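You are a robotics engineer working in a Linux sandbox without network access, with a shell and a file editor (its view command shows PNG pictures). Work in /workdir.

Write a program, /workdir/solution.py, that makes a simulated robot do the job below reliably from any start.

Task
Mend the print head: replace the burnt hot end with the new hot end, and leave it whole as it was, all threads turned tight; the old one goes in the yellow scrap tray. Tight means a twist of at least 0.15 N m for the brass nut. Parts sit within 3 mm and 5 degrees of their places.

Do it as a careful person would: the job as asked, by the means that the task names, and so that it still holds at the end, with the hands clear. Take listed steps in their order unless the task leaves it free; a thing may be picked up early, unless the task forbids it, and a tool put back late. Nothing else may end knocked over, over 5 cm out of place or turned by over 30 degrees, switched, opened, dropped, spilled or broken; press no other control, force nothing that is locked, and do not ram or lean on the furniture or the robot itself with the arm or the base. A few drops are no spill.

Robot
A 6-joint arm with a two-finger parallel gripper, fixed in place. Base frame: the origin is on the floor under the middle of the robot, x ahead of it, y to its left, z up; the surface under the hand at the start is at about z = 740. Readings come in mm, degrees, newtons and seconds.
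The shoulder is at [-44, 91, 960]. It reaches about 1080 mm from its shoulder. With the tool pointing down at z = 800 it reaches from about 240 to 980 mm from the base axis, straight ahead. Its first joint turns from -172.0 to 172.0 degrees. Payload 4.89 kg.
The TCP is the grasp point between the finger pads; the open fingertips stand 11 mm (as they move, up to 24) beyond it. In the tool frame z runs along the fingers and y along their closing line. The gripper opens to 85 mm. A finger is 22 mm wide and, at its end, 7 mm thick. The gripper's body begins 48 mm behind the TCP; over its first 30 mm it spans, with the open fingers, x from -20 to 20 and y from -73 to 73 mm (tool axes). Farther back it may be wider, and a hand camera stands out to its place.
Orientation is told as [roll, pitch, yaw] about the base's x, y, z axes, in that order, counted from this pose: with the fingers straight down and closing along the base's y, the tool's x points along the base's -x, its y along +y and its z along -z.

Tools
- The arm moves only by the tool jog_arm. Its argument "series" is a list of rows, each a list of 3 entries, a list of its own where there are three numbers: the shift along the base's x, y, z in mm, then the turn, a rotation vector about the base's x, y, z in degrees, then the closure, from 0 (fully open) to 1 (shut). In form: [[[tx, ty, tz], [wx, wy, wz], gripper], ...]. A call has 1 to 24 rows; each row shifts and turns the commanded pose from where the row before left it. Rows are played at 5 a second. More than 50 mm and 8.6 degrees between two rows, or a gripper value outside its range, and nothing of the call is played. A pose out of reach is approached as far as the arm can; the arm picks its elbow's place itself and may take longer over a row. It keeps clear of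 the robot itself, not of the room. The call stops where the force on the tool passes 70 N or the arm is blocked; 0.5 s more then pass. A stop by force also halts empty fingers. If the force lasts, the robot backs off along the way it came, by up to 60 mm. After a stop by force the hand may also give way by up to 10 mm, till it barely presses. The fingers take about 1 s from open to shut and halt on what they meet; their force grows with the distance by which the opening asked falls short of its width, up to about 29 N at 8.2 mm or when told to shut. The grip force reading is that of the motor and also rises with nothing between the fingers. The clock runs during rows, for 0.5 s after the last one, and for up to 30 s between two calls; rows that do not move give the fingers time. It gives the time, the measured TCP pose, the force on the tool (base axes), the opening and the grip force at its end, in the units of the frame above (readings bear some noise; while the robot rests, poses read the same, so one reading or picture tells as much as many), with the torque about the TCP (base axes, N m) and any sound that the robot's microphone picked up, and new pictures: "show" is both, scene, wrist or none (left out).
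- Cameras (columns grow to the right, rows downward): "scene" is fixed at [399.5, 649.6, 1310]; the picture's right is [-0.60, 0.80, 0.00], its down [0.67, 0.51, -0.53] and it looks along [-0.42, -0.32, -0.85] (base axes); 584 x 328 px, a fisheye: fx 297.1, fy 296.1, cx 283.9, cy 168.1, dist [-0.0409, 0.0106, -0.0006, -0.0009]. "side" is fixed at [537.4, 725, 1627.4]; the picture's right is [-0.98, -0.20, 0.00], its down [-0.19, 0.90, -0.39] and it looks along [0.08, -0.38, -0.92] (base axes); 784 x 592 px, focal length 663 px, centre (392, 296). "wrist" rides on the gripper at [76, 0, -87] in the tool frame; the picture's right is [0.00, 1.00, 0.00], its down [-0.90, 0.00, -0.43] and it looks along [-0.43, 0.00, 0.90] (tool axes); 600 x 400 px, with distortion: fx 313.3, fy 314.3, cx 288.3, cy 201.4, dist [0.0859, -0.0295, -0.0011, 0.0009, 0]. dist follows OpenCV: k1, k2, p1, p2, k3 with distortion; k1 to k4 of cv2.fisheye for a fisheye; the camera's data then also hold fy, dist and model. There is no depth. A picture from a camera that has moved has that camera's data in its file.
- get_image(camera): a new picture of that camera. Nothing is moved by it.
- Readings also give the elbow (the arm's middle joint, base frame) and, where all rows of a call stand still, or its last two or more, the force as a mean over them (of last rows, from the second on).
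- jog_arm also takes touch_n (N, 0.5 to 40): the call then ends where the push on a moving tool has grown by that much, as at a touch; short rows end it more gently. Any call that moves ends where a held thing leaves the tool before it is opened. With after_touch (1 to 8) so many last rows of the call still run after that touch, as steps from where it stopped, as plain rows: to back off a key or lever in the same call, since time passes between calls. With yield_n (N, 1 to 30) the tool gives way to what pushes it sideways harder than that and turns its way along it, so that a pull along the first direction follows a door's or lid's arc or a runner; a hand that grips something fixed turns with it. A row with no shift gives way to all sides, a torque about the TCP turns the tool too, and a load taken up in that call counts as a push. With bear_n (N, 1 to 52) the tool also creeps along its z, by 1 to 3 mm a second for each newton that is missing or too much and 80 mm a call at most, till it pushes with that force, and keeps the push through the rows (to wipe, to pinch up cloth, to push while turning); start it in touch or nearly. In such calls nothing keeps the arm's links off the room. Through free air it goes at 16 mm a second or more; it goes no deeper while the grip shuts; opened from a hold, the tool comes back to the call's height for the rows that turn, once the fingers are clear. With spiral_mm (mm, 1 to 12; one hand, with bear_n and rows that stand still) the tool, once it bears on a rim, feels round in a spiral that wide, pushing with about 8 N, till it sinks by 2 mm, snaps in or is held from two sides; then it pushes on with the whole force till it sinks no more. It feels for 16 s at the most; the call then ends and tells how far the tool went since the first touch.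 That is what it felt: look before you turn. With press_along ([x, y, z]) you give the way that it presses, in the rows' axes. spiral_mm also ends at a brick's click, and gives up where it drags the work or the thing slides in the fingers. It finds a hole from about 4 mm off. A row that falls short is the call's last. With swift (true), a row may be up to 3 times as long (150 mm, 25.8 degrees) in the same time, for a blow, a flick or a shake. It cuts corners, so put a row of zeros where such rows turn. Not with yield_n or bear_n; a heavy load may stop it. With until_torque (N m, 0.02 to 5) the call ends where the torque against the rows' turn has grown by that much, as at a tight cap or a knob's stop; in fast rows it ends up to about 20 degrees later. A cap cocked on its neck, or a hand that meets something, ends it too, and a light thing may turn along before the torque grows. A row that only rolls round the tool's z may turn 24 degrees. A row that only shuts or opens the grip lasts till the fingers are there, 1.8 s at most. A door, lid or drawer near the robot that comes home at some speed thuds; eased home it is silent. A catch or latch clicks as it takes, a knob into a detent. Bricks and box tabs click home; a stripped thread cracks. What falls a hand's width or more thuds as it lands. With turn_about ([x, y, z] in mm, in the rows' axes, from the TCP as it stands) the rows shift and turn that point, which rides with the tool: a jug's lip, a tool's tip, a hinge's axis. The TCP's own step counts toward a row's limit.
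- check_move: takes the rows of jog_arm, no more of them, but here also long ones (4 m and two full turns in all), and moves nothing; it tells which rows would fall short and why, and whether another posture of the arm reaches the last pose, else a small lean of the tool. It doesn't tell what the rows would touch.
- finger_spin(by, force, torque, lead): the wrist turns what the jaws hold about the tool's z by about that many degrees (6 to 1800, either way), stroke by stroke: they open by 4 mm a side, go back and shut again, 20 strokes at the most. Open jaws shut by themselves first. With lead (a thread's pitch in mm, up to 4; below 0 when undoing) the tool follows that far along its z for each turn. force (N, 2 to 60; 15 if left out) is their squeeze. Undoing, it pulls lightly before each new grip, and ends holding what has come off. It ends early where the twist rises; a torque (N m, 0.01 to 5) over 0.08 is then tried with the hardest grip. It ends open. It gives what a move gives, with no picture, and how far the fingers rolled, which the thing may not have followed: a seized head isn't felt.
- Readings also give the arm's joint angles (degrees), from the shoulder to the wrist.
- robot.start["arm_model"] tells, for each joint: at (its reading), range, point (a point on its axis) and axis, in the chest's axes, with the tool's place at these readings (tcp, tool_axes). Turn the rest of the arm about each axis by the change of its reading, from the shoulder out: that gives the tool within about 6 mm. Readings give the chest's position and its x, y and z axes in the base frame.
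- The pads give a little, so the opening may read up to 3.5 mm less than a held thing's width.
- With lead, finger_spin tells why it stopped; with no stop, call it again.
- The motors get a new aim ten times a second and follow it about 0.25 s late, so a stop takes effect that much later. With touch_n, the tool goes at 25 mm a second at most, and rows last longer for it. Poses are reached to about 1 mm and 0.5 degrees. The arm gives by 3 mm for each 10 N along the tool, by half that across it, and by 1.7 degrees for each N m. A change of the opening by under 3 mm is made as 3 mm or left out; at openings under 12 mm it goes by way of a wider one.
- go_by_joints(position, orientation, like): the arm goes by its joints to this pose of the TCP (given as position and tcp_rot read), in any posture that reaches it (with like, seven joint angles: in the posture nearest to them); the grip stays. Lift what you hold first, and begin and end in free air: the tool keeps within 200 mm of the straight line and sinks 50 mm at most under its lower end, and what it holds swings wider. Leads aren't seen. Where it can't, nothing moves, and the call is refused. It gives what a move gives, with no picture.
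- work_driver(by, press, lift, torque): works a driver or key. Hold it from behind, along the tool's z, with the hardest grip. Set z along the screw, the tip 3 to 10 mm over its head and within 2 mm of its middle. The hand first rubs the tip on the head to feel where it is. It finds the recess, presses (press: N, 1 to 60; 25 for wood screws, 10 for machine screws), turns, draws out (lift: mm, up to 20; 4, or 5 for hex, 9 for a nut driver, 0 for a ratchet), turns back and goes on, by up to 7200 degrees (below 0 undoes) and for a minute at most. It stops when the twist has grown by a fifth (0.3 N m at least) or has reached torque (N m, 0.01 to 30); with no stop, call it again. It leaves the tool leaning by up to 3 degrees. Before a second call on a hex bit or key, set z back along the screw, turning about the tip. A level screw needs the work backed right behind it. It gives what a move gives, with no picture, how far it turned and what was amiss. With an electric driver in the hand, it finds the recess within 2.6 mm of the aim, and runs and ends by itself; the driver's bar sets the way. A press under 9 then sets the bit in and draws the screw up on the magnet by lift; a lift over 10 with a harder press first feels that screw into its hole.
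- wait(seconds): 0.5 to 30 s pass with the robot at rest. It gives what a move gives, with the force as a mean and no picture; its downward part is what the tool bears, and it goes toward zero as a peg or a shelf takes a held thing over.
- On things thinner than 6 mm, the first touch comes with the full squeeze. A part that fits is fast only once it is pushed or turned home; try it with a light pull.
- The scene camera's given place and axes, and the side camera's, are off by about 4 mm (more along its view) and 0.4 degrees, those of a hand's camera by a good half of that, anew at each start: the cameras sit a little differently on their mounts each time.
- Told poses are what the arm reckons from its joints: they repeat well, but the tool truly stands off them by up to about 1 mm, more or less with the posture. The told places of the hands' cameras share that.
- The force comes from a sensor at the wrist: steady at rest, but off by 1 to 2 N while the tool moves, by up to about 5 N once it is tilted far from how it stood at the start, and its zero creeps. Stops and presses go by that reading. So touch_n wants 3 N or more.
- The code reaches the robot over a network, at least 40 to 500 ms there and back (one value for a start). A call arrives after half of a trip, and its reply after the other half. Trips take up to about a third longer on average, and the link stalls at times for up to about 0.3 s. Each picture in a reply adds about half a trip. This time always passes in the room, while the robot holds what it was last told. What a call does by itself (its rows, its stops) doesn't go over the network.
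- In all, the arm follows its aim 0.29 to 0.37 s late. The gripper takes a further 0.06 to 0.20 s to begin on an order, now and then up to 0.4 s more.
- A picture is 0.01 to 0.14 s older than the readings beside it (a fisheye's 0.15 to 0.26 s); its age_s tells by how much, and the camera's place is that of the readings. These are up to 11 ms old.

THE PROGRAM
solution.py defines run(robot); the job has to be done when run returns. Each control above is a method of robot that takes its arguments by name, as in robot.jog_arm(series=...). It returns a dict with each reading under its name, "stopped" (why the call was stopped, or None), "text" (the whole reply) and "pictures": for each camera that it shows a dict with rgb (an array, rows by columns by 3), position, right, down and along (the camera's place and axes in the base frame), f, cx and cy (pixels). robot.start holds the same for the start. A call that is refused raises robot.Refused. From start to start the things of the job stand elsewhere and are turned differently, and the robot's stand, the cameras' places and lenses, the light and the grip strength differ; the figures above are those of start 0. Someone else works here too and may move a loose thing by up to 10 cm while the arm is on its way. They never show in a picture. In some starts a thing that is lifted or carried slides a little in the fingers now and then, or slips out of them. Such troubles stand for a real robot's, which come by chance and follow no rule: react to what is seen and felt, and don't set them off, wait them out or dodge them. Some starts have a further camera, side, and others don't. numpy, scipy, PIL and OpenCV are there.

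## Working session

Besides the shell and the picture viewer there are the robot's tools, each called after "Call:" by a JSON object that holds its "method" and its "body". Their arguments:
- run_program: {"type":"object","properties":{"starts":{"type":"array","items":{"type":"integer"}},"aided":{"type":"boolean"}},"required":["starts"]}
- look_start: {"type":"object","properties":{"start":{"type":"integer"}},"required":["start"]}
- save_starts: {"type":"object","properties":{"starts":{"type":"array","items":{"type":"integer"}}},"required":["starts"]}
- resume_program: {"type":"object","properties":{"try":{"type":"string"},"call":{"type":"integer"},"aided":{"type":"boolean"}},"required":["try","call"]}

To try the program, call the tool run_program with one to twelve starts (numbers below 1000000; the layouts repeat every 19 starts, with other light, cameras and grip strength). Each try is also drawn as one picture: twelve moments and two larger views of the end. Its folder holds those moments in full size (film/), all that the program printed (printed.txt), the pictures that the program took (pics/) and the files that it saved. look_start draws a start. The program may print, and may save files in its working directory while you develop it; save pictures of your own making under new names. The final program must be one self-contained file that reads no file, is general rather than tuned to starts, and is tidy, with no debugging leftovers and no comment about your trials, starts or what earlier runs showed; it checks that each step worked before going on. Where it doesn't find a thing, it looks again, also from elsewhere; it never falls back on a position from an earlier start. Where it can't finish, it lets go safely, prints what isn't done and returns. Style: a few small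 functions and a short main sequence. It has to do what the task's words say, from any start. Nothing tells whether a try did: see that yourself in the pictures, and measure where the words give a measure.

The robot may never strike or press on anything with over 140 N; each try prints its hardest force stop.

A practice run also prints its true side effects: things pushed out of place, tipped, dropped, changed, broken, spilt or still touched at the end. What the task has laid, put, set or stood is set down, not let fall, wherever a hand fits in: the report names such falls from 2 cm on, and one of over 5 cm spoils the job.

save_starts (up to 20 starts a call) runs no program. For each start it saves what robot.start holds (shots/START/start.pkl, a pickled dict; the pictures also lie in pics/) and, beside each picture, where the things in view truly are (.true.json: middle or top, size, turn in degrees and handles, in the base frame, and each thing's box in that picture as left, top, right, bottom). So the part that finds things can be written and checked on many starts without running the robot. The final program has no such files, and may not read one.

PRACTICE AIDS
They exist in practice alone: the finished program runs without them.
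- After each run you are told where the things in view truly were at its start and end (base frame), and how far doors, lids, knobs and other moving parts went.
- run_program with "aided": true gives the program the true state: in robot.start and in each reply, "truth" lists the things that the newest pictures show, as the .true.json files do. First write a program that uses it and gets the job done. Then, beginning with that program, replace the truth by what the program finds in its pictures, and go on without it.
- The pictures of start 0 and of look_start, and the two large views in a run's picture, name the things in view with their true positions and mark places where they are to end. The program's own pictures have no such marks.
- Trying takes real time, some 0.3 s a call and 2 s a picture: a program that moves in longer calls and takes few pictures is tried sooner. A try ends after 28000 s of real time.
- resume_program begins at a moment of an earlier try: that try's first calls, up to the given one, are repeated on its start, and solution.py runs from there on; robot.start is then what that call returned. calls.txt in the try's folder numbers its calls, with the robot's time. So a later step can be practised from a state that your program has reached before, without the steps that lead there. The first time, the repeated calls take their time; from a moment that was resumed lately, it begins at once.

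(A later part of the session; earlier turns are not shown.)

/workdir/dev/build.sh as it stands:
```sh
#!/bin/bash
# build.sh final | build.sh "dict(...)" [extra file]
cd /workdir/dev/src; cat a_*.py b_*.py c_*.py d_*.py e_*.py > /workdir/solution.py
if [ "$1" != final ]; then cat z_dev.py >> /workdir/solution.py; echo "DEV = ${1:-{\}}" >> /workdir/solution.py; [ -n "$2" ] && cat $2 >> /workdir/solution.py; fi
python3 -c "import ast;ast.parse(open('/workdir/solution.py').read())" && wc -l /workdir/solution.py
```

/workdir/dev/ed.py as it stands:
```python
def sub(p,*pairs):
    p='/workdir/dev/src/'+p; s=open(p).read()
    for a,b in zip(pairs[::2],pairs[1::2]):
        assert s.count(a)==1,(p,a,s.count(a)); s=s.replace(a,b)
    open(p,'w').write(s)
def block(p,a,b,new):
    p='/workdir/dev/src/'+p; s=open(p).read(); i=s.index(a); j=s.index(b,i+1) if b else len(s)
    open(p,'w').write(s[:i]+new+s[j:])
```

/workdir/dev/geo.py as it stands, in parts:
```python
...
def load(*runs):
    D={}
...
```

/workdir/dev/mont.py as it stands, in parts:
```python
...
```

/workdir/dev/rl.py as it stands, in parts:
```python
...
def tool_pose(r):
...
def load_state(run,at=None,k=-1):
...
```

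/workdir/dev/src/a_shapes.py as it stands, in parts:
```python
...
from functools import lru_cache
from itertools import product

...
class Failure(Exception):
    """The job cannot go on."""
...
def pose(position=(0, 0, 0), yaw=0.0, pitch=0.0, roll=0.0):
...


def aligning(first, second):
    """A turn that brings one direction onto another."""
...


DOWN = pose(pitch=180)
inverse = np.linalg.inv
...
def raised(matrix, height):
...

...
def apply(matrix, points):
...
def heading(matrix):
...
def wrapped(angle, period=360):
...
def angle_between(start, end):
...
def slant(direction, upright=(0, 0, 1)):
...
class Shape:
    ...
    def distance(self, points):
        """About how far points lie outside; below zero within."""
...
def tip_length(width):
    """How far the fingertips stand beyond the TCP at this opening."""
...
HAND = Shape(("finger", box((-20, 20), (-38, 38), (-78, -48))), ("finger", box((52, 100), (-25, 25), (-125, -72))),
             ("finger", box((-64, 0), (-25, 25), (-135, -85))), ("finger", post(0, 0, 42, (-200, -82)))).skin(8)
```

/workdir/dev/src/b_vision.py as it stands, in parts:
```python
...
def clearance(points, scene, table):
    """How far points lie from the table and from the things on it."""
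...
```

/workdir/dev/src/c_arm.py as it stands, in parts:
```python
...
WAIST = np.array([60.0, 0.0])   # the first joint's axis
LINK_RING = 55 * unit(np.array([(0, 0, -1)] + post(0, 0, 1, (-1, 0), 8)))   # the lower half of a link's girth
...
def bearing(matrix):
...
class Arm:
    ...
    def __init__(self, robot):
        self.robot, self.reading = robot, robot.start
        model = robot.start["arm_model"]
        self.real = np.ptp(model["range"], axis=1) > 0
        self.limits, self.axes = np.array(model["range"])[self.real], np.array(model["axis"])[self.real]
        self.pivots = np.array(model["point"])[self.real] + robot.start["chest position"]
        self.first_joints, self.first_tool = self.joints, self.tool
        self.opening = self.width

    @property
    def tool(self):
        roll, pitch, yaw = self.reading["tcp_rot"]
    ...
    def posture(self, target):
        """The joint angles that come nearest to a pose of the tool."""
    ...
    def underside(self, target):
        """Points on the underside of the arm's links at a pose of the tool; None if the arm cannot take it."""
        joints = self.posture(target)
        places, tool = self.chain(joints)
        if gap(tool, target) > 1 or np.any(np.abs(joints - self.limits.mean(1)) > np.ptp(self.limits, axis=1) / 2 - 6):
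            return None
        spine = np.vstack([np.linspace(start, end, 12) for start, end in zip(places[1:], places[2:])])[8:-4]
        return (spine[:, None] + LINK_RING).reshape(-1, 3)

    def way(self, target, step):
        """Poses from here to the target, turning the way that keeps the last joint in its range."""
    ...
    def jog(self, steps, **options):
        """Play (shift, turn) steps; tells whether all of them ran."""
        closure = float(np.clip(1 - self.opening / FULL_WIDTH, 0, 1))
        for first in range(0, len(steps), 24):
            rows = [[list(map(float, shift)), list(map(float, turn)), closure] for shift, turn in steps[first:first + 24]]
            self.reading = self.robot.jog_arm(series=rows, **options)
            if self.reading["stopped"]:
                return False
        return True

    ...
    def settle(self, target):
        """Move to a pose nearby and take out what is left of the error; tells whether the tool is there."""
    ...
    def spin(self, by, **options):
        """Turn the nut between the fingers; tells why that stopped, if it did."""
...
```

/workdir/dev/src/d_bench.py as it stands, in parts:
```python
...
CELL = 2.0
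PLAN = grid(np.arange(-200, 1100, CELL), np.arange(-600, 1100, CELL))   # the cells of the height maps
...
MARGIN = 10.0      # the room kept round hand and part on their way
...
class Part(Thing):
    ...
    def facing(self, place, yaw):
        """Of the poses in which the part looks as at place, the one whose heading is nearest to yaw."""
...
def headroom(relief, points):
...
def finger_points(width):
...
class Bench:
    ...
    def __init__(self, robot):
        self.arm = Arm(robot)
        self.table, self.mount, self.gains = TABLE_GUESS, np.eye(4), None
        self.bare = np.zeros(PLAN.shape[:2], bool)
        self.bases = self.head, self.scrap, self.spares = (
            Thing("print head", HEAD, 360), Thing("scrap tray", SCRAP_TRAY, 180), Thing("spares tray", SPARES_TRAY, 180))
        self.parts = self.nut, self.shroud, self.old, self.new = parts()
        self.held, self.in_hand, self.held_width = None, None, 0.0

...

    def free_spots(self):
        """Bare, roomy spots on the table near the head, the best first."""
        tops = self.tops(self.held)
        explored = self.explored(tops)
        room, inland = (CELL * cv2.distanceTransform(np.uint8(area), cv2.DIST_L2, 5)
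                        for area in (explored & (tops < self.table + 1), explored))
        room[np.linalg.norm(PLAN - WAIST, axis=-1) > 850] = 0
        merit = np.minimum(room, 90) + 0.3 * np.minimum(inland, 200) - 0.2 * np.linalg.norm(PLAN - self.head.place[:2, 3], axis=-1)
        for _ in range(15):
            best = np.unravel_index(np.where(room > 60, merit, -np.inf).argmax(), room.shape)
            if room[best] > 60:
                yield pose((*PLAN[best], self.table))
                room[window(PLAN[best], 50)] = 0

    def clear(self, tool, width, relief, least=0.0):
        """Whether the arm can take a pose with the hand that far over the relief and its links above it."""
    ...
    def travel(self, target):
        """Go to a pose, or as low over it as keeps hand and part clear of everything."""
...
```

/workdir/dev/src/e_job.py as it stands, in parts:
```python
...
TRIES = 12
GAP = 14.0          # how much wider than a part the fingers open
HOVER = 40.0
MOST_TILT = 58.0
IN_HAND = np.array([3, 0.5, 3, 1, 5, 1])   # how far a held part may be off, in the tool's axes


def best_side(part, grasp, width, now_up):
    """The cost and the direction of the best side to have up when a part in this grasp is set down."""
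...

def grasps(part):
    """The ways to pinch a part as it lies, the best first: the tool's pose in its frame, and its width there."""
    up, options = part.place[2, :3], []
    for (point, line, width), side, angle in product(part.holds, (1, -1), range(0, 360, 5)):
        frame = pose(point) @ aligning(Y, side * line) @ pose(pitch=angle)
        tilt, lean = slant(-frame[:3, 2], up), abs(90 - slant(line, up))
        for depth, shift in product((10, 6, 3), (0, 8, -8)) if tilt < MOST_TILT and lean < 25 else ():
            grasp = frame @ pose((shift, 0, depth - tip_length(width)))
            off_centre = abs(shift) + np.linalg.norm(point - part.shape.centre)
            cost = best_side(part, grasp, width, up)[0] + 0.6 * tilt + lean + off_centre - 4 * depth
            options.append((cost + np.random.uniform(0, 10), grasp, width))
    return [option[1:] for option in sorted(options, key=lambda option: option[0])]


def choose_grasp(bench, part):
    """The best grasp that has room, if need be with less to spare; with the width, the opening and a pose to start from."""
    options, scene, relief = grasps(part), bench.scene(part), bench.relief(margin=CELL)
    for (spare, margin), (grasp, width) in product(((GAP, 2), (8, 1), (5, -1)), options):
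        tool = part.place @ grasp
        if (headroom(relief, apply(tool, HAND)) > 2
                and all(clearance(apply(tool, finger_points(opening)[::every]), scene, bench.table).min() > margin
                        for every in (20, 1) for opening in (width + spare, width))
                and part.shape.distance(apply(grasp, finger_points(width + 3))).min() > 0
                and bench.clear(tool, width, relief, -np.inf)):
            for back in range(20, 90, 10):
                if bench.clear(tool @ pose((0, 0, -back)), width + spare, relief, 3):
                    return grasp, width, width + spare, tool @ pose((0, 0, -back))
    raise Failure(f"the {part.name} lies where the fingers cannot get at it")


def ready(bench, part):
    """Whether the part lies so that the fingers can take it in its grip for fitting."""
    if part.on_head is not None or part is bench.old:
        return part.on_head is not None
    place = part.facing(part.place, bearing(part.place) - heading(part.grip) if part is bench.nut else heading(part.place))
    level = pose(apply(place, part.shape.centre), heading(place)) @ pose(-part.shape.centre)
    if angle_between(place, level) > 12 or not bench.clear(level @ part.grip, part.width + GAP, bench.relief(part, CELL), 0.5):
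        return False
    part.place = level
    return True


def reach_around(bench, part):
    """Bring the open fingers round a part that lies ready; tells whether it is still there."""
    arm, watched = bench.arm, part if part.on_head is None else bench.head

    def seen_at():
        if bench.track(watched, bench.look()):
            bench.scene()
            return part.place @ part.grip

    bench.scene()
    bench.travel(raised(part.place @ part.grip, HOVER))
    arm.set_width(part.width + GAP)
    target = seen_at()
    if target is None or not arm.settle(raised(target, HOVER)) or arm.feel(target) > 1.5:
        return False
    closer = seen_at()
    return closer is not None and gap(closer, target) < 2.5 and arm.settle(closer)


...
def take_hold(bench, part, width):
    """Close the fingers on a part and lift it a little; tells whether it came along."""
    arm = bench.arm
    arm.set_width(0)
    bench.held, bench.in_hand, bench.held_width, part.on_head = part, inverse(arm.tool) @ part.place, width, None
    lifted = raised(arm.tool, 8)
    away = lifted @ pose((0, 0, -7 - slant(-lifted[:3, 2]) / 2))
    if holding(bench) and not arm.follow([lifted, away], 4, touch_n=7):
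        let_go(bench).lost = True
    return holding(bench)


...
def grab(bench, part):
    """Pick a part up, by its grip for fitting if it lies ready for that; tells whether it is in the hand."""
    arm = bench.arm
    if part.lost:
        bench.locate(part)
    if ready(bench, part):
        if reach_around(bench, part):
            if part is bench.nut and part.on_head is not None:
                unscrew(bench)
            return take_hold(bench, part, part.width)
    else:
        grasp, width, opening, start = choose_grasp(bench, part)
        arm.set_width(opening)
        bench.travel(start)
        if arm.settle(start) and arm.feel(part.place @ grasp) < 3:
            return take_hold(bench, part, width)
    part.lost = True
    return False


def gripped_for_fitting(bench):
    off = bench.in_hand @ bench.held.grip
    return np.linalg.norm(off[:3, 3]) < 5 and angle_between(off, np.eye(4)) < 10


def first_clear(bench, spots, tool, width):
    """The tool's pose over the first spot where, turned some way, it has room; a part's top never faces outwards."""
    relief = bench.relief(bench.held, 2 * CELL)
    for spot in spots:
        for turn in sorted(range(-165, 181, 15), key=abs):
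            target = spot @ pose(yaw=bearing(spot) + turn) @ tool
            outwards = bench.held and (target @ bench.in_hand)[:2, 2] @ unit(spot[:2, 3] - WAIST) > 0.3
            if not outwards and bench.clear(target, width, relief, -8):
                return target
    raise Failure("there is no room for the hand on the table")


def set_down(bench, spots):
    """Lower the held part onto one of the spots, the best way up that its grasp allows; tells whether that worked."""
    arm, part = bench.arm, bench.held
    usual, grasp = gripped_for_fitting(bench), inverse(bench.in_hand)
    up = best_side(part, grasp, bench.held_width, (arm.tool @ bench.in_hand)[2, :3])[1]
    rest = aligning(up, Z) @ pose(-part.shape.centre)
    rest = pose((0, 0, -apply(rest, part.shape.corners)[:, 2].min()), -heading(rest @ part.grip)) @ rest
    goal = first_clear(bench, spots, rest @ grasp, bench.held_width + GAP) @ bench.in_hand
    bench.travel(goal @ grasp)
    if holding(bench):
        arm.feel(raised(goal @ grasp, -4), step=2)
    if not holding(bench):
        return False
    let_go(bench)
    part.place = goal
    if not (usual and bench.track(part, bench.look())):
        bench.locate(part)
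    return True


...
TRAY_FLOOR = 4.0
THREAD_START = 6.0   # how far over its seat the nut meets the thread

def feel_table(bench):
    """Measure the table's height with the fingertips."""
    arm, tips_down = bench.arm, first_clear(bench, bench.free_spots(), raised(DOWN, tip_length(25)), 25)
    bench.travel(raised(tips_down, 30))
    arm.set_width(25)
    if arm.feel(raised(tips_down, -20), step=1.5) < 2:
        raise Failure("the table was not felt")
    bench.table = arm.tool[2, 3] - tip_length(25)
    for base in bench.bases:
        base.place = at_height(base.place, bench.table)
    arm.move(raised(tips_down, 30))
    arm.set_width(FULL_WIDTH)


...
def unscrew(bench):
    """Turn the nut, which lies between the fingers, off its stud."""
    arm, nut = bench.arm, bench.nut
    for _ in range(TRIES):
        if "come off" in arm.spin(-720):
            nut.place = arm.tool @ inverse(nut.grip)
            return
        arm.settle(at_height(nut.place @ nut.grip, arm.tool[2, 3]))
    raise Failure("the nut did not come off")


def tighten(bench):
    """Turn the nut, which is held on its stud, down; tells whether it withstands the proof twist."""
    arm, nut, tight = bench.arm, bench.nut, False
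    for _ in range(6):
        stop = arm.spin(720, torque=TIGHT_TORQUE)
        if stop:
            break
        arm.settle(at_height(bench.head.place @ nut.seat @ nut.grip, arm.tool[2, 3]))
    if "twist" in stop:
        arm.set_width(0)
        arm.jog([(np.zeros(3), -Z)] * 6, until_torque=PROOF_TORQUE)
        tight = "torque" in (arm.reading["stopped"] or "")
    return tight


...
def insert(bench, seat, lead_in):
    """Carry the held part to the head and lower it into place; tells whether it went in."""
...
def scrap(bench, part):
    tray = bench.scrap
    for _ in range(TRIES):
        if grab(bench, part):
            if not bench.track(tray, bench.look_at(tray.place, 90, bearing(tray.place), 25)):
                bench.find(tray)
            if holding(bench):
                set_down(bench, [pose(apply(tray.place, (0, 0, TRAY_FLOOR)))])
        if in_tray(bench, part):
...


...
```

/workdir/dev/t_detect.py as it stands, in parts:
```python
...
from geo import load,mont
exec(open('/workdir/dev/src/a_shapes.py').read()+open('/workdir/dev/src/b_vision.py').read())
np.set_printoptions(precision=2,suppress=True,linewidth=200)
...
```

```bash
cd /workdir/dev; cat > /tmp/e.py <<'E'
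exec(open('ed.py').read())
sub('a_shapes.py','from itertools import product','from itertools import chain, product')
sub('c_arm.py','''        self.opening = self.width

    @property
    def tool''','''        self.opening, self.blocks = self.width, 0

    @property
    def tool''',
'''            if self.reading["stopped"]:
                return False
''','''            if "blocked" in (self.reading["stopped"] or ""):
                self.blocks += 1
                if self.blocks == 4:
                    raise Failure("the arm keeps meeting something")
            if self.reading["stopped"]:
                return False
''')
sub('d_bench.py','''self.held, self.in_hand, self.held_width = None, None, 0.0''','''self.held, self.in_hand, self.held_width, self.makeshift = None, None, 0.0, False''',
'''    def free_spots(self):
        """Bare, roomy spots on the table near the head, the best first."""''','''    def free_spots(self):
        """Bare, roomy spots on the table near the head, the best first; after a makeshift grasp chance has a say."""''',
'''        for _ in range(15):
''','''        merit += self.makeshift * PLAN @ np.random.uniform(-0.12, 0.12, 2)
        for _ in range(15):
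''')
block('e_job.py','def grasps(part):','def reach_around','''def grasps(part):
    """The ways to pinch a part as it lies: their cost, the tool's pose in its frame and its width there."""
    up = part.place[2, :3]
    for (point, line, width), side, angle in product(part.holds, (1, -1), range(0, 360, 5)):
        frame = pose(point) @ aligning(Y, side * line) @ pose(pitch=angle)
        tilt, lean = slant(-frame[:3, 2], up), abs(90 - slant(line, up))
        for depth, shift in product((10, 6, 3), (0, 8, -8)) if tilt < MOST_TILT and lean < 25 else ():
            grasp = frame @ pose((shift, 0, depth - tip_length(width)))
            off_centre = abs(shift) + np.linalg.norm(point - part.shape.centre)
            cost = best_side(part, grasp, width, up)[0] + 0.6 * tilt + lean + off_centre - 4 * depth
            yield cost + np.random.uniform(0, 10), grasp, width


def choose_grasp(bench, part):
    """The best grasp that has room, if need be with less to spare; with the width, the opening and a pose to start from."""
    scene, relief = bench.scene(part), bench.relief(margin=CELL)
    options = sorted(product(grasps(part), SQUEEZES), key=lambda option: option[0][0] + option[1][0])
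    for (_, grasp, width), (_, spare, margin) in options:
        tool = part.place @ grasp
        if (headroom(relief, apply(tool, HAND)) > 2
                and all(clearance(apply(tool, finger_points(opening)[::every]), scene, bench.table).min() > margin
                        for every in (20, 1) for opening in (width + spare, width))
                and part.shape.distance(apply(grasp, finger_points(width + 3))).min() > 0
                and bench.clear(tool, width, relief, -np.inf)):
            for back in range(20, 90, 10):
                if bench.clear(tool @ pose((0, 0, -back)), width + spare, relief, 3):
                    return grasp, width, width + spare, tool @ pose((0, 0, -back))
    raise Failure(f"the {part.name} lies where the fingers cannot get at it")


def levelled(bench, part, place, relief):
    """The upright pose next to place, if a part that lies so can be taken in its grip for fitting."""
    place = part.facing(place, bearing(place) - heading(part.grip) if part is bench.nut else heading(place))
    level = pose(apply(place, part.shape.centre), heading(place)) @ pose(-part.shape.centre)
    if angle_between(place, level) < 12 and bench.clear(level @ part.grip, part.width + GAP, relief, 0.5):
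        return level
    return None


def ready(bench, part):
    """Whether the part lies so that the fingers can take it in its grip for fitting."""
    if part.on_head is not None or part is bench.old:
        return part.on_head is not None
    level = levelled(bench, part, part.place, bench.relief(part, CELL))
    if level is not None:
        part.place = level
    return level is not None


''')
sub('e_job.py','''MOST_TILT = 58.0
''','''MOST_TILT = 58.0
SQUEEZES = ((0, GAP, 2), (50, 8, 1), (130, 5, -1))   # cost, opening to spare and room for the fingers
''',
'''    lifted = raised(arm.tool, 8)
    away = lifted @ pose((0, 0, -7 - slant''','''    lifted = raised(arm.tool, 8)
    away = lifted @ pose((0, 0, -7 - slant''',
'''    if ready(bench, part):
        if reach_around''','''    bench.makeshift = not ready(bench, part)
    if not bench.makeshift:
        if reach_around''',
'''    return np.linalg.norm(off[:3, 3]) < 5 and''','''    return not bench.makeshift and np.linalg.norm(off[:3, 3]) < 5 and''',
'''    arm, tips_down = bench.arm, first_clear(bench, bench.free_spots(), raised(DOWN, tip_length(25)), 25)''',
'''    arm, tips_down = bench.arm, roomy_pose(bench, list(bench.free_spots()), raised(DOWN, tip_length(25)), 25)''',
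'''    tray = bench.scrap
''','''    tray = bench.scrap
    bench.scene()
    if not bench.clear(raised(part.place @ part.grip, HOVER), part.width, bench.relief(), 0):
        part.grip, part.width = BY_THE_FINS, 22
''',
'''THREAD_START = 6.0 ''','''BY_THE_FINS = pose((0, 0, 22.6)) @ DOWN   # the grip for a fitted hot end whose block is too far off
THREAD_START = 6.0 ''')
block('e_job.py','def first_clear','    bench.travel(goal @ grasp)','''def roomy_pose(bench, spots, tool, width, liked=lambda target, relief: True):
    """The tool's pose over the first spot where, turned some way, it has room; one that is liked if there is any."""
    relief = bench.relief(bench.held, 2 * CELL)
    targets = [spot @ pose(yaw=bearing(spot) + turn) @ tool for spot in spots for turn in sorted(range(-165, 181, 15), key=abs)]
    for target in chain((target for target in targets if liked(target, relief)), targets):
        if bench.clear(target, width, relief, -8):
            return target
    raise Failure("there is no room for the hand on the table")


def set_down(bench, spots):
    """Lower the held part onto one of the spots, the best way up that its grasp allows; tells whether that worked."""
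    arm, part, width = bench.arm, bench.held, bench.held_width + GAP
    usual, grasp = gripped_for_fitting(bench), inverse(bench.in_hand)
    up = best_side(part, grasp, bench.held_width, (arm.tool @ bench.in_hand)[2, :3])[1]
    rest = aligning(up, Z) @ pose(-part.shape.centre)
    rest = pose((0, 0, -apply(rest, part.shape.corners)[:, 2].min()), -heading(rest @ part.grip)) @ rest

    def easy_to_take_again(tool, relief):
        place = tool @ bench.in_hand
        if slant(up, part.upright).min() < 1:
            return part is bench.old or levelled(bench, part, place, relief) is not None
        middle = apply(place, part.shape.centre)
        return bench.clear(pose(middle, 180) @ pose(-middle) @ tool, width, relief, -8)

    goal = roomy_pose(bench, spots, rest @ grasp, width, easy_to_take_again) @ bench.in_hand
''')
sub('e_job.py','list(bench.free_spots()), raised','bench.free_spots(), raised')
block('e_job.py','    arm, nut = bench.arm, bench.nut\n    for _ in range(TRIES):\n        if "come off"','def tighten','''    arm, nut = bench.arm, bench.nut
    start, left = nut.place @ nut.grip, max(THREAD_START - (nut.on_head - nut.seat)[2, 3], 0)
    for turns in np.arange(2, left + 5, 2):
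        if arm.spin(-720):
            break
        arm.settle(raised(start, min(turns, left)))
    nut.place = arm.tool @ inverse(nut.grip)


''')
E
python3 /tmp/e.py
cat > /tmp/a.py <<'E'
import sys; sys.path.insert(0,'/workdir/dev')
from rl import *
for run in sorted(glob.glob('/workdir/runs/019_*')+glob.glob('/workdir/runs/02[01]_*')):
    run=run.split('/')[-1]
    SS=pickle.load(open(f'/workdir/runs/{run}/states.pkl','rb'))
    ks=[i for i,s in enumerate(SS) if s['part']=='burnt hot end']
    if not ks: continue
    B,S=load_state(run,None,ks[0]); B.scene(); p=B.old
    print(run[4:], int(np.linalg.norm(B.head.place[:2,3]-WAIST)), int(wrapped(heading(B.head.place)-bearing(B.head.place))), B.clear(raised(p.place@p.grip,HOVER),p.width,B.relief(),0), end='; ')
print()
for run,at in (('021_start10','choose_grasp'),):
    B,S=load_state(run,at,-1); part=[p for p in B.parts if p.name==S['part']][0]
    t0=time.time(); g,w,o,st=choose_grasp(B,part); print(part.name,w,o,best_side(part,g,w,part.place[2,:3]),time.time()-t0)
E
OMP_NUM_THREADS=1 python3 /tmp/a.py
```

```text
start32 610 -22 True; start33 665 -12 True; start34 796 -7 True; start35 661 11 True; start36 707 21 True; start37 758 26 True; start5 801 36 True; start8 696 47 True; start0 614 -14 True; start1 684 15 True; start2 770 37 True; start3 705 -14 True; start4 758 14 True; start7 628 -26 True; start10 729 39 True; start11 904 1 False; start14 664 -12 True; start2 769 37 True; start3 705 -14 True; start7 628 -26 True; start9 785 -40 True; 
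brass nut 14 28.0 (np.float64(200.0), array([-1.,  0.,  0.])) 0.8209800720214844
```

```bash
cd /workdir/dev; cat > /tmp/a.py <<'E'
import sys; sys.path.insert(0,'/workdir/dev')
from rl import *
B,S=load_state('021_start10','choose_grasp',-1); part=B.nut
scene, relief = B.scene(part), B.relief(margin=CELL)
print(part.place[:3,2],part.place[:3,3])
seen=set()
for c,g,w in sorted(grasps(part),key=lambda o:o[0]):
    if c>170: break
    tool=part.place@g; u=B.arm.underside(tool)
    print(f"c{c:.0f} tilt{slant(-tool[:3,2]):.0f} z{np.round(tool[:3,2],1)} x{tool[2,0]:.1f} hand{headroom(relief,apply(tool,HAND)):.0f} fing{clearance(apply(tool,finger_points(w)),scene,B.table).min():.1f} links", None if u is None else round(headroom(relief,u)), np.round(B.arm.posture(tool)).astype(int)) if (key:=tuple(np.round(tool[:3,:3]*3).ravel())) not in seen and not seen.add(key) else None
E
OMP_NUM_THREADS=1 python3 /tmp/a.py | head -30
```

```text
[-0.73 -0.68 -0.  ] [684.9  579.64 752.57]
c18 tilt35 z[ 0.4  0.4 -0.8] x-0.6 hand-12 fing-7.4 links -3 [ 32  55  86 175  84  -9]
c26 tilt45 z[ 0.5  0.5 -0.7] x0.7 hand-2 fing-8.8 links None [ 31  58  89 191  82 172]
c26 tilt45 z[ 0.5  0.5 -0.7] x-0.7 hand-36 fing-8.8 links -48 [ 31  58  89 191  82  -8]
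c28 tilt50 z[ 0.6  0.5 -0.6] x0.8 hand-12 fing-9.3 links None [ 31  60  90 199  81 172]
c29 tilt50 z[ 0.6  0.5 -0.6] x-0.8 hand-48 fing-9.3 links -66 [ 31  60  90 199  81  -8]
c34 tilt38 z[ 0.6  0.2 -0.8] x-0.6 hand0 fing-12.1 links 5 [ 36  56  85 178  98 -14]
c35 tilt38 z[ 0.3  0.5 -0.8] x-0.6 hand-27 fing-12.1 links -19 [ 27  55  86 173  69  -4]
c38 tilt47 z[ 0.6  0.3 -0.7] x-0.7 hand-29 fing-13.4 links -27 [ 35  59  88 194  95 -16]
c41 tilt47 z[ 0.6  0.3 -0.7] x0.7 hand19 fing-13.4 links -26 [ 35  59  88 194  95 164]
c42 tilt47 z[ 0.4  0.6 -0.7] x0.7 hand-18 fing-13.4 links None [ 27  58  89 190  69 179]
c43 tilt56 z[ 0.5  0.7 -0.6] x-0.8 hand-46 fing-14.2 links -104 [ 27  63  90 206  69   3]
c49 tilt56 z[ 0.5  0.7 -0.6] x0.8 hand-32 fing-14.2 links None [  27   63   90  206   69 -177]
c67 tilt40 z[ 0.5  0.4 -0.8] x0.6 hand12 fing-5.1 links None [ 31  56  88 183  83 171]
c163 tilt0 z[ 0.  0. -1.] x-0.0 hand50 fing1.7 links 36 [ 34  62  51 113  90 -99]
c164 tilt0 z[ 0.  0. -1.] x0.0 hand49 fing1.7 links None [ 34  62  51 113  90 171]
c166 tilt5 z[ 0.1  0.1 -1. ] x-0.1 hand50 fing0.7 links 49 [ 34  59  59 122  89  -9]
c168 tilt0 z[ 0.  0. -1.] x0.0 hand50 fing1.7 links 36 [ 34  62  51 113  90  81]
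c169 tilt15 z[-0.2  0.2 -1. ] x-0.3 hand51 fing-0.8 links 33 [  29   62   51  109   75 -104]
c169 tilt10 z[ 0.1 -0.1 -1. ] x-0.2 hand50 fing-0.1 links 33 [ 37  62  51 114 100  84]
```

```bash
cd /workdir/dev; tail -1 /workdir/runs/021_start11/solution.py; python3 - <<'E'
exec(open('ed.py').read())
sub('c_arm.py','axis=1) / 2 - 6)','axis=1) / 2 - 3)')
E
./build.sh "dict(drop=0.6, most=1, parts='brass fan burnt new', seed=2)"
```

```text
DEV = dict(drop=0.6, most=1, parts='brass fan burnt new', seed=2)
1406 /workdir/solution.py
```

Call:
{"method": "run_program", "body": {"starts": [11,2,10,12], "aided": true}}

```text
start 11: the program ran to its end; ended at 1057 s after 291 calls; force stops 0; side effects: none; picture: runs/023_start11/film.png
truly, at the start (base frame, mm): spare print head middle [692.0, 631.0, 780.0], turned 136.0 degrees; new hot end middle [722.0, 422.0, 755.0], turned 142.0 degrees; fan shroud middle [700.0, 639.0, 795.0], turned 136.0 degrees; brass nut middle [669.0, 669.0, 819.0], turned 136.0 degrees; burnt hot end middle [703.0, 642.0, 787.0], turned 136.0 degrees; yellow scrap tray top [490.0, 724.0, 744.0], turned 122.0 degrees; leaflet middle [417.0, 372.0, 873.0], turned 139.0 degrees
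truly, at the end (base frame, mm): spare print head middle [684.0, 623.0, 780.0], turned 136.0 degrees; new hot end middle [722.0, 422.0, 755.0], turned 142.0 degrees; fan shroud middle [592.0, 502.0, 756.0], turned 43.0 degrees; brass nut middle [527.0, 578.0, 747.0], turned 43.0 degrees; burnt hot end middle [487.0, 748.0, 755.0], turned -14.0 degrees; yellow scrap tray top [490.0, 724.0, 744.0], turned 122.0 degrees
solution.py:257: RuntimeWarning: Mean of empty slice.
  eye = np.append(flat.mean(0), 9000)
  ret = um.true_divide(
The print head is not mended: the burnt hot end was not found
t 1057 cpu 134 pics 99 drop@35 moved spare print head@91 drop@93 moved leaflet@185 moved leaflet@209

start 2: the program ran to its end; ended at 1313 s after 446 calls; force stops 0; side effects: none; picture: runs/023_start2/film.png
truly, at the start (base frame, mm): spare print head middle [584.0, 551.0, 780.0], turned 175.0 degrees; new hot end middle [734.0, 400.0, 755.0], turned 130.0 degrees; fan shroud middle [585.0, 563.0, 795.0], turned 175.0 degrees; brass nut middle [542.0, 567.0, 819.0], turned 175.0 degrees; burnt hot end middle [586.0, 567.0, 787.0], turned 175.0 degrees; yellow scrap tray top [432.0, 703.0, 744.0], turned 144.0 degrees; yellow t-shirt middle [231.0, 870.0, 771.0], its own corners (two of the hem, then the upper outer ends) [[188.0, 866.0, 742.0], [236.0, 900.0, 741.0], [269.0, 954.0, 741.0], [223.0, 810.0, 741.0]], the middle of its top edge [282.0, 898.0, 762.0], 20% lying open
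truly, at the end (base frame, mm): spare print head middle [584.0, 551.0, 780.0], turned 175.0 degrees; new hot end middle [586.0, 567.0, 787.0], turned -5.0 degrees; fan shroud middle [585.0, 563.0, 795.0], turned 175.0 degrees; brass nut middle [542.0, 567.0, 819.0], turned -37.0 degrees; burnt hot end middle [431.0, 704.0, 755.0], turned 152.0 degrees; yellow scrap tray top [431.0, 704.0, 744.0], turned 143.0 degrees; yellow scrap tray middle [431.0, 704.0, 752.0], turned 143.0 degrees; spares tray middle [740.0, 405.0, 746.0], turned 130.0 degrees; leaflet middle [365.0, 287.0, 873.0], turned 144.0 degrees
t 1313 cpu 106 pics 101 drop@46 drop@87 drop@142 drop@187 drop@281 moved leaflet@313 drop@377

start 10: the program ran to its end; ended at 1274 s after 401 calls; force stops 0; side effects: none; picture: runs/023_start10/film.png
truly, at the start (base frame, mm): spare print head middle [651.0, 415.0, 780.0], turned 166.0 degrees; new hot end middle [788.0, 271.0, 755.0], turned 125.0 degrees; fan shroud middle [654.0, 426.0, 795.0], turned 166.0 degrees; brass nut middle [612.0, 437.0, 819.0], turned 166.0 degrees; burnt hot end middle [654.0, 430.0, 787.0], turned 166.0 degrees; yellow scrap tray top [498.0, 547.0, 744.0], turned 170.0 degrees; leaflet middle [471.0, 198.0, 873.0], turned 137.0 degrees
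truly, at the end (base frame, mm): spare print head middle [650.0, 415.0, 780.0], turned 166.0 degrees; new hot end middle [654.0, 431.0, 787.0], turned 166.0 degrees; fan shroud middle [653.0, 427.0, 795.0], turned 166.0 degrees; brass nut middle [612.0, 437.0, 819.0], turned 98.0 degrees; burnt hot end middle [497.0, 547.0, 755.0], turned 143.0 degrees; yellow scrap tray top [498.0, 547.0, 744.0], turned 170.0 degrees; yellow scrap tray middle [498.0, 547.0, 752.0], turned 170.0 degrees; spares tray middle [794.0, 276.0, 746.0], turned 125.0 degrees; leaflet middle [423.0, 69.0, 873.0], turned 119.0 degrees
t 1274 cpu 141 pics 90 drop@45 drop@96 drop@168 drop@208 moved leaflet@292 drop@359

start 12: the program ran to its end; ended at 1378 s after 433 calls; force stops 0; side effects: none; picture: runs/023_start12/film.png
truly, at the start (base frame, mm): spare print head middle [543.0, 443.0, 780.0], turned 103.0 degrees; new hot end middle [697.0, 321.0, 755.0], turned 135.0 degrees; fan shroud middle [555.0, 446.0, 795.0], turned 103.0 degrees; brass nut middle [545.0, 488.0, 819.0], turned 103.0 degrees; burnt hot end middle [558.0, 447.0, 787.0], turned 103.0 degrees; yellow scrap tray top [416.0, 589.0, 744.0], turned 135.0 degrees; leaflet middle [364.0, 301.0, 873.0], turned 138.0 degrees; spares tray middle [703.0, 327.0, 746.0], turned 135.0 degrees
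truly, at the end (base frame, mm): spare print head middle [543.0, 443.0, 780.0], turned 103.0 degrees; new hot end middle [558.0, 448.0, 787.0], turned 104.0 degrees; fan shroud middle [555.0, 446.0, 795.0], turned 103.0 degrees; brass nut middle [545.0, 488.0, 819.0], turned 113.0 degrees; burnt hot end middle [418.0, 588.0, 755.0], turned 149.0 degrees; yellow scrap tray top [417.0, 589.0, 744.0], turned 135.0 degrees; yellow scrap tray middle [417.0, 589.0, 752.0], turned 135.0 degrees; leaflet middle [364.0, 301.0, 873.0], turned 138.0 degrees; spares tray middle [703.0, 327.0, 746.0], turned 135.0 degrees
t 1378 cpu 109 pics 98 drop@38 drop@85 drop@126 drop@173 spiral new drop@225 slip@274
```

```bash
cd /workdir/dev; ./ev 023_start11 | head -20; ./lg 023_start11 84 100 "J s"; grep -n "blocked" /workdir/runs/023_start{11,2,10}/dev.txt | sed 's/.*runs.//' | cut -c1-200; grep -h MOVED /workdir/runs/023_start{2,10}/dev.txt
```

```text
== 023_start11
35 DROP ('nut','put_aside') [528,577,802] 0.0
50 S 0 nut (558,597,740|-69 t0) q44,45 T -36 t0 err [0,0,0]
90 MOVED spare print head [692,631,780] 136 -> [684,623,780] 136.0
93 DROP ('burnt','scrap') [487,721,808] 0.0
108 S 1 burnt (485,746,755|76 t180) q09,11 T -104 t180 err [-2,-4,0]
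118 S 2 burnt (581,500,748|-50 t90) q [0,0] T -104 t180 err [94,-247,-2]
130 S 3 burnt (485,746,756|-103 t0) q09,12 T -104 t180 err [-2,-5,1]
140 S 4 burnt (594,505,710|27 t90) q [0,0] T -104 t180 err [107,-243,-40]
152 S 5 burnt (485,746,755|78 t180) q [0,0.11] T -104 t180 err [-2,-5,0]
162 S 6 burnt (583,498,747|127 t90) q [0,0] T -104 t180 err [96,-250,-3]
174 S 7 burnt (485,746,755|-102 t0) q [0.09,0] T -104 t180 err [-2,-4,0]
184 MOVED leaflet [416,372,873] 139 -> [405,364,873] 142.0
185 S 8 burnt (320,533,817|55 t63) q07,05 T -104 t180 err [-165,-213,58]
197 S 9 burnt (485,746,755|77 t180) q [0,0.11] T -104 t180 err [-2,-5,0]
208 MOVED leaflet [405,364,873] 142 -> [403,362,873] 143.0
209 S 10 burnt (368,489,761|-30 t136) q07,05 T -104 t180 err [-121,-256,5]
222 S 11 burnt (1119,168,774|158 t0) q [0,0] T -104 t180 err [629,-578,19]
231 S 12 burnt (1025,97,746|46 t90) q05,04 T -104 t180 err [538,-650,-4]
243 S 13 burnt (947,0,796|-121 t0) q01,01 T -104 t180 err [458,-751,41]
84 ra.settle t383 [699.2,639.7,849.5] [0,0.2,46.4] F [-0.5,-0.1,0.1] w 36.0  
85 ra.feel t387 [699.6,639.8,809.3] [0,-0.3,46] F [0.3,0,0.2] w 36.0  
86 seen_at.look PIC
  J print head (699.2,640.1,739.9|46 t0) q 0.58 moved 0.1 true yaw 46 t0 err [-1.3,0.3,0]
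87 take_hold.set_width t390 [699.6,639.8,809.5] [0,-0.3,46] F [0.7,-0.1,-0.1] w 21.6  
88 grab.take_hold t392 [699.7,639.8,824.7] [0,-0.3,46] F [0.7,-0.2,-0.4] w 21.6  
89 scrap.look_at t393 [670.6,610.9,832] [0,-1.3,46] F [7.6,7,2] w 21.6  
90 look_at.travel t398 [474,701.1,828] [-0.2,0.9,59.4] F [-0.4,-0.7,-0.3] w 21.6  
   ## MOVED spare print head [692,631,780] 136.0 -> [684,623,780] 136.0
91 look_at.look PIC
93 ## DROP ('burnt hot end','scrap') [487.6,721.2,808.4] 0.0
94 let_go.set_width t405 [487.6,721.2,808.4] [0,-0.1,58.8] F [0.2,-0.3,-0.1] w 36.0  
95 holding.let_go t407 [487.5,721,839.1] [0,-0.1,58.8] F [-0.1,0.4,-0.2] w 36.0  
96 in_tray.locate t409 [487.3,720.7,879] [0,-0.2,58.8] F [-0.6,-0.2,0.2] w 36.0  
97 locate.set_width t411 [487.5,720.9,878.9] [0,-0.1,58.8] F [-0.1,-0.3,-0.1] w 85.2  
98 overviews.look_at t413 [476.4,702.2,1000] [0,-0.2,58.8] F [-0.4,0.1,0.2] w 85.2  
99 look_at.travel t415 [466.8,686.8,999.4] [0,-0.1,59.8] F [-0.2,-1,-0.1] w 85.2  
100 look_at.look PIC
  J print head (693.4,634,739.9|46 t0) q 0.52 moved 8.4 true yaw 46 t0 err [0.9,2.2,0]
  J print head (693.4,634,739.9|46 t0) q 0.52 moved 2.2 true yaw 46 t0 err [0.9,2.2,0]
  J print head (665.5,637.6,739.9|137 t0) q 0.06 moved 8.9 true yaw 46 t0 err [-9.6,6.3,0]
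  J print head (695.9,615.5,739.9|-37 t0) q 0.05 moved 4.5 true yaw 46 t0 err [2.1,-0.1,0]
      hint (486,750,764.9|-0 t0) [487,748,755]
   ## MOVED leaflet [393.0, 329.0, 873.0] 133.0 -> [365.0, 287.0, 873.0] 144.0
   ## MOVED leaflet [471.0, 198.0, 873.0] 137.0 -> [423.0, 69.0, 873.0] 119.0
```

```bash
cd /workdir/dev; ./lg 023_start10 225 292 "J \|hint\|PIC\|set_width" | cut -c1-110; echo;  ./lg 023_start2 295 313 "J \|hint\|PIC\|set_width"| cut -c1-110; python3 - <<'E'
import pickle
for r in ('023_start10','023_start2'):
    L=pickle.load(open(f'/workdir/runs/{r}/views.pkl','rb'))
    print([(v['n'],[t['centre'][:2] for t in v['truth'] if t['name']=='leaflet'][0]) for v in L if any(t['name']=='leaflet' for t in v['truth'])][-12:])
E
```

```text
226 grab.travel t744 [945.8,156.2,795.2] [0,-4.9,8.6] F [-0.7,-0.3,0.4] w 56.4  
227 grab.settle t745 [946.9,158.1,786.6] [0,-4.9,8.5] F [-0.1,-0.3,0.7] w 56.4  
228 grab.settle t746 [946,157,786.4] [0,-4.9,8] F [-0.3,0.1,0.3] w 56.4  
229 grab.feel t748 [948.3,158,767] [0,-4.9,8.5] F [-1,-0.1,0.1] w 56.4  
231 grab.take_hold t752 [947.5,157.6,784.6] [0,-4.9,8.5] F [0.1,0.2,-0.8] w 42.0  
232 set_down.travel t754 [866.2,140.1,802.4] [0.1,-5.2,10] F [0.6,-0.5,-0.8] w 42.0  
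233 set_down.feel t759 [867.3,140,767] [0,-4.9,10] F [-0.1,-0.6,0.1] w 42.0 STOP TOUCH
235 set_down.let_go t762 [864.8,139.3,797.2] [0,-5,10] F [-0.9,-0.6,-0.3] w 56.0  
236 set_down.locate t763 [864.2,139.3,836.8] [0,-4.9,10] F [-0.8,-0.3,0] w 56.0  
238 overviews.look_at t767 [864.2,139.5,1000.9] [-0.1,-4.9,10] F [-1.2,-0.5,-0.2] w 84.8  
239 look_at.travel t769 [828.5,133.3,1001] [-0.2,-0.2,9.5] F [0.3,-0.2,0.5] w 84.8  
241 look_at.travel t777 [881.2,124.3,842.6] [0.2,0.5,145.5] F [-0.3,-0.5,1] w 84.8  
243 look_at.travel t781 [845.1,119.8,844] [0.2,-0.4,54.5] F [0.4,-0.2,0.4] w 84.8  
245 look_at.travel t784 [839.4,154.6,844.2] [-0.1,-0.1,-34.9] F [-1.1,-0.4,0.7] w 84.8  
247 look_at.travel t788 [874.2,160.7,842.6] [-0.4,0,-124.8] F [-0.9,-0.4,0.2] w 84.8  
   ## search 6 fan shroud (868.1,141.4,773.7|100 t180) q [0.49,0.49] true yaw -260 t180 err [-0.9,1.4,1.2] 4s
   ## grasp fan shroud w 42 56.0 tilt 40 cost 225 up [-1,0,0] laytilt 50 1s
250 grab.travel t798 [863.8,162.2,805.5] [0.3,-39.9,-80] F [-2.5,-1.4,2] w 56.0  
251 grab.settle t800 [864.6,161.2,787.6] [-0.2,-40.1,-80.2] F [-2.5,-0.9,1.9] w 56.0  
252 grab.settle t800 [864.6,161.3,788.4] [-0.2,-40.1,-80.2] F [-2.2,-0.4,1.7] w 56.0  
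253 grab.feel t803 [867.1,148.8,773.3] [0.4,-39.8,-80.2] F [-2.1,-1.2,2.9] w 56.0  
255 grab.take_hold t807 [863.9,165.8,802.3] [0.4,-39.8,-80.2] F [-2.2,-0.9,1.4] w 42.0  
256 set_down.travel t814 [583.9,361.5,846.8] [-40.9,0.7,41.1] F [-2.4,-0.9,1.9] w 42.0  
257 set_down.travel t820 [326.9,539.7,804.2] [-0.1,50.3,152.1] F [-1.6,-0.9,2.1] w 42.0  
258 set_down.feel t824 [325.5,540.1,770.3] [0.5,50.2,152.6] F [-2.2,-1.1,3.7] w 42.0 STOP TOUCH
260 set_down.let_go t828 [305.1,550.5,789.6] [0.5,50.2,152.2] F [-1.6,-1.3,2.3] w 56.0  
261 set_down.locate t829 [305,550.4,830.1] [0.5,50.1,152.2] F [-1.6,-1.5,1.9] w 56.0  
263 overviews.look_at t833 [304.9,550.4,1000.2] [0.5,50.1,152.2] F [-2.4,-1.1,2] w 85.2  
264 look_at.travel t838 [309,503.7,1000.6] [-0.1,0.2,63.8] F [0.1,0.5,0.6] w 85.2  
266 look_at.travel t844 [378.2,544.4,844.2] [0.2,-0.1,-163.7] F [0.3,0,0.8] w 85.2  
268 look_at.travel t848 [361.5,514.5,843.1] [-0.1,-0.1,106.5] F [0.1,-0.3,-0.3] w 85.2  
270 look_at.travel t852 [330.5,531.7,843.2] [-0.1,-0.1,16.4] F [-0.3,-0.5,0.3] w 85.2  
272 look_at.travel t856 [347.4,560.9,843.4] [0,-0.1,-73.4] F [0,-0.2,0.4] w 85.2  
   ## search 7 fan shroud (324.2,541.1,761.7|-28 t90) q [0.31,0.31] true yaw -28 t90 err [-1.2,0.4,0.7] 3s
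   ## grasp fan shroud w 42 56.0 tilt 35 cost 27 up [0,0,1] laytilt 55 1s
275 grab.travel t867 [353.6,536.1,819.6] [22.9,-8.5,82] F [0.2,-0.5,-0.7] w 56.0  
276 grab.travel t870 [357.1,524.8,814.5] [0.1,-34.8,152.1] F [0.4,1,-0.7] w 56.0  
277 grab.settle t871 [358,524.2,807.2] [0.1,-34.8,152.1] F [0.5,0.6,-0.4] w 56.0  
278 grab.settle t872 [357.3,523.1,807.2] [-0.1,-35.2,152.2] F [0.3,0.5,-0.5] w 56.0  
279 grab.feel t874 [347.8,528.6,792.1] [0.1,-34.8,152.1] F [0.2,0.4,-0.8] w 56.0  
281 grab.take_hold t879 [360,521.8,819.6] [0.1,-34.8,152.1] F [0.1,0.6,-2] w 42.0  
282 set_down.travel t886 [617.5,310.1,842.4] [30.9,-5.7,5.5] F [0.3,1.1,-0.6] w 42.0  
283 set_down.travel t891 [853,117.1,802.5] [-0.1,55.1,-125.2] F [0.7,1.1,-0.3] w 42.0  
284 set_down.feel t896 [850.5,117.5,765.8] [-0.1,55.1,-125.1] F [0.3,1.3,0.6] w 42.0 STOP TOUCH
286 set_down.let_go t899 [837.1,96.9,782.6] [-0.1,55.1,-125.1] F [1.3,1.4,-0.5] w 56.0  
287 set_down.locate t900 [837.1,96.8,823] [-0.1,55.1,-125.1] F [0.9,1.7,-0.4] w 56.0  
289 overviews.look_at t904 [836.8,96.9,1000.1] [-0.1,55,-125.1] F [0.7,0.6,-0.4] w 85.2  
290 look_at.travel t910 [829.6,133.9,1001] [2.1,-1.2,4.4] F [-0.5,0,0.8] w 85.2  
291 look_at.travel t911 [829.8,136.2,1000.4] [0.2,0.3,9.9] F [0.7,0.2,0.3] w 85.2  
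   ## MOVED leaflet [471,198,873] 137.0 -> [423,69,873] 119.0

296 look_at.travel t840 [271.6,591.1,842.8] [0.2,0,-66.4] F [-0.3,-0.2,-0.1] w 84.7  
   ## search 7 fan shroud (278.6,568,772.9|82 t180) q [0.43,0.43] true yaw -17 t0 err [14.6,-91,0.4] 3s
   ## grasp fan shroud w 42 56.0 tilt 40 cost 225 up [-1,0,0] laytilt 50 1s
299 grab.travel t849 [281.4,588.2,805.3] [-0.2,-40.2,-97.5] F [3,-1.1,-0.1] w 55.9  
300 grab.settle t850 [281.5,588.3,787.2] [-0.1,-39.7,-97.5] F [3.4,-0.7,-0.2] w 55.9  
301 grab.feel t852 [279.3,576.4,771.6] [0.3,-40.1,-97.8] F [3.8,-0.7,0.2] w 55.9  
303 grab.take_hold t857 [282.2,593.6,800.8] [0.3,-40.1,-97.8] F [3.4,-1.3,-1.2] w 42.0  
304 set_down.travel t863 [263,621.1,832.8] [-25.8,-3.9,48.3] F [1.1,0.3,-0.8] w 42.0  
305 set_down.travel t868 [244.9,648.9,805] [0.3,50,-167.4] F [-1.5,1,-1] w 42.0  
306 set_down.feel t873 [247.2,647.1,768.7] [-0.2,49.6,-167.3] F [-1,2.1,0] w 42.0 STOP TOUCH
308 set_down.let_go t876 [224.2,641.4,787.8] [-0.2,49.6,-167.2] F [-1.9,2.1,-1.7] w 56.4  
309 set_down.locate t877 [224.3,641.6,828.1] [-0.3,49.6,-167.3] F [-1.5,1.4,-1.2] w 56.4  
311 overviews.look_at t881 [224.2,641.5,1000.6] [-0.3,49.6,-167.3] F [-1.6,0.9,-1.6] w 85.2  
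312 look_at.travel t887 [235.1,608.9,1000.5] [0.1,0.3,73.7] F [-0.1,0.2,0] w 85.2  
   ## MOVED leaflet [393,329,873] 133.0 -> [365,287,873] 144.0
[(273, [471.0, 198.0]), (292, [423.0, 69.0]), (296, [423.0, 69.0]), (298, [423.0, 69.0]), (304, [423.0, 69.0]), (309, [423.0, 69.0]), (315, [423.0, 69.0]), (317, [423.0, 69.0]), (321, [423.0, 69.0]), (385, [423.0, 69.0]), (388, [423.0, 69.0]), (400, [423.0, 69.0])]
[(390, [365.0, 287.0]), (392, [365.0, 287.0]), (408, [365.0, 287.0]), (410, [365.0, 287.0]), (412, [365.0, 287.0]), (414, [365.0, 287.0]), (416, [365.0, 287.0]), (419, [365.0, 287.0]), (422, [365.0, 287.0]), (427, [365.0, 287.0]), (429, [365.0, 287.0]), (445, [365.0, 287.0])]
```

```bash
cd /workdir/dev; cat > /tmp/a.py <<'E'
import sys; sys.path.insert(0,'/workdir/dev')
from rl import *
def T(p,r): return tool_pose(dict(position=p,tcp_rot=r))
for run,n,target in (('023_start10',281,T([853,117.1,802.5],[-0.1,55.1,-125.2])),('023_start2',303,T([244.9,648.9,805],[0.3,50,-167.4]))):
    SS=pickle.load(open(f'/workdir/runs/{run}/states.pkl','rb'))
    k=[i for i,s in enumerate(SS) if s['at']=='set_down' and s['n']==n][0]
    B,S=load_state(run,None,k); lf=S['truth']['leaflet']; L=pose((*lf['centre'][:2],740),lf['yaw'])
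    rel=B.relief(B.held,MARGIN); print(run,lf['centre'],lf['yaw'],B.arm.joints)
    for tool in B.arm.way(target,15)[::3]:
        j=B.arm.posture(tool); pl,t=B.arm.chain(j); W=apply(tool,(0,0,-242))
        spine=np.vstack([np.linspace(a,b,12) for a,b in zip(pl[1:],pl[2:])])[8:-4]; pts=(spine[:,None]+LINK_RING)
        h=[round(headroom(rel,p)) for p in pts]
        print(np.round(tool[:3,3]).astype(int),np.round(j).astype(int),'j4',np.round(apply(inverse(L),pl[3])).astype(int),'j5',np.round(apply(inverse(L),pl[4])).astype(int),'hr',min(h),np.argmin(h),round(headroom(rel,apply(tool,HAND))))
E
OMP_NUM_THREADS=1 python3 /tmp/a.py
```

```text
023_start10 [471.0, 198.0, 873.0] 137.0 [  34.9   32.5  101.   115.7   59.6 -122.1]
[360 522 820] [  35   32  101  116   60 -122] j4 [ 65 -77 309] j5 [ 189 -104  309] hr 35 14 56
[394 494 818] [  31   31  104  120   61 -106] j4 [ 36 -55 308] j5 [158 -90 308] hr 19 14 78
[427 467 817] [ 27  30 106 124  62 -90] j4 [  8 -33 307] j5 [127 -76 307] hr -8 15 88
[461 439 816] [ 23  29 108 129  63 -74] j4 [-19 -12 303] j5 [ 97 -63 303] hr -11 15 32
[494 411 815] [ 19  29 109 133  63 -58] j4 [-45   9 299] j5 [ 67 -50 299] hr -32 15 -7
[528 384 814] [ 15  29 110 137  62 -43] j4 [-71  28 292] j5 [ 37 -39 292] hr -39 15 -15
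[562 356 813] [ 12  30 111 141  62 -27] j4 [-96  46 284] j5 [  7 -28 284] hr -47 15 -21
[595 329 811] [  8  31 111 145  60 -11] j4 [-122   63  275] j5 [-24 -17 275] hr -56 17 -18
[629 301 810] [  4  33 110 149  58   5] j4 [-148   79  265] j5 [-55  -8 265] hr -70 31 4
[663 273 809] [  1  35 109 153  56  21] j4 [-174   93  253] j5 [-87   1 253] hr -86 32 42
[696 246 808] [ -3  37 107 156  54  38] j4 [-201  106  239] j5 [-119    9  239] hr -100 33 49
[730 218 807] [ -6  40 105 159  51  55] j4 [-229  118  224] j5 [-153   16  224] hr -109 32 74
[763 191 806] [ -9  43 101 162  48  73] j4 [-258  128  208] j5 [-187   23  208] hr -110 29 70
[797 163 804] [-11  47  98 165  45  91] j4 [-288  137  190] j5 [-222   29  190] hr -72 27 69
[831 135 803] [-14  51  93 167  42 109] j4 [-320  145  171] j5 [-258   34  171] hr -17 27 61
023_start2 [393.0, 329.0, 873.0] 133.0 [ 62.3  53.4  61.6  76.7 103.  164.5]
[282 594 801] [ 62  53  62  77 103 164] j4 [ 223 -187  308] j5 [ 342 -145  308] hr 75 0 51
[280 597 801] [ 63  51  66  83 104 146] j4 [ 226 -169  312] j5 [ 346 -125  312] hr 85 0 57
[277 601 801] [ 64  49  70  89 106 128] j4 [ 230 -150  314] j5 [ 349 -105  314] hr 94 0 66
[275 604 802] [ 65  47  74  95 107 110] j4 [ 234 -131  314] j5 [351 -84 314] hr 102 0 76
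[272 608 802] [ 66  45  77 101 109  91] j4 [ 237 -113  312] j5 [354 -64 312] hr 109 0 84
[270 612 802] [ 67  43  81 107 110  73] j4 [240 -94 309] j5 [357 -43 309] hr 114 0 86
[268 615 802] [ 68  42  84 113 112  54] j4 [244 -76 303] j5 [359 -23 303] hr 119 0 87
[265 619 803] [ 69  41  87 119 114  36] j4 [247 -59 297] j5 [361  -4 297] hr 123 0 88
[263 622 803] [ 70  40  90 126 116  17] j4 [250 -42 288] j5 [363  15 288] hr 125 0 88
[260 626 803] [ 71  40  93 132 119  -2] j4 [253 -26 278] j5 [365  33 278] hr 126 0 87
[258 630 804] [ 72  40  95 139 121 -21] j4 [256 -10 266] j5 [368  51 266] hr 126 0 83
[255 633 804] [ 73  40  98 145 123 -40] j4 [259   4 252] j5 [370  67 252] hr 124 8 80
[253 637 804] [ 74  41 100 152 126 -59] j4 [262  18 237] j5 [372  83 237] hr 116 8 77
[251 640 804] [ 75  42 101 159 128 -79] j4 [266  30 220] j5 [374  97 220] hr 106 8 75
[248 644 805] [ 76  44 102 167 131 -99] j4 [269  41 202] j5 [376 109 202] hr 95 8 76
[246 648 805] [  77   46  103  174  133 -120] j4 [273  50 182] j5 [379 120 182] hr 60 24 71
```

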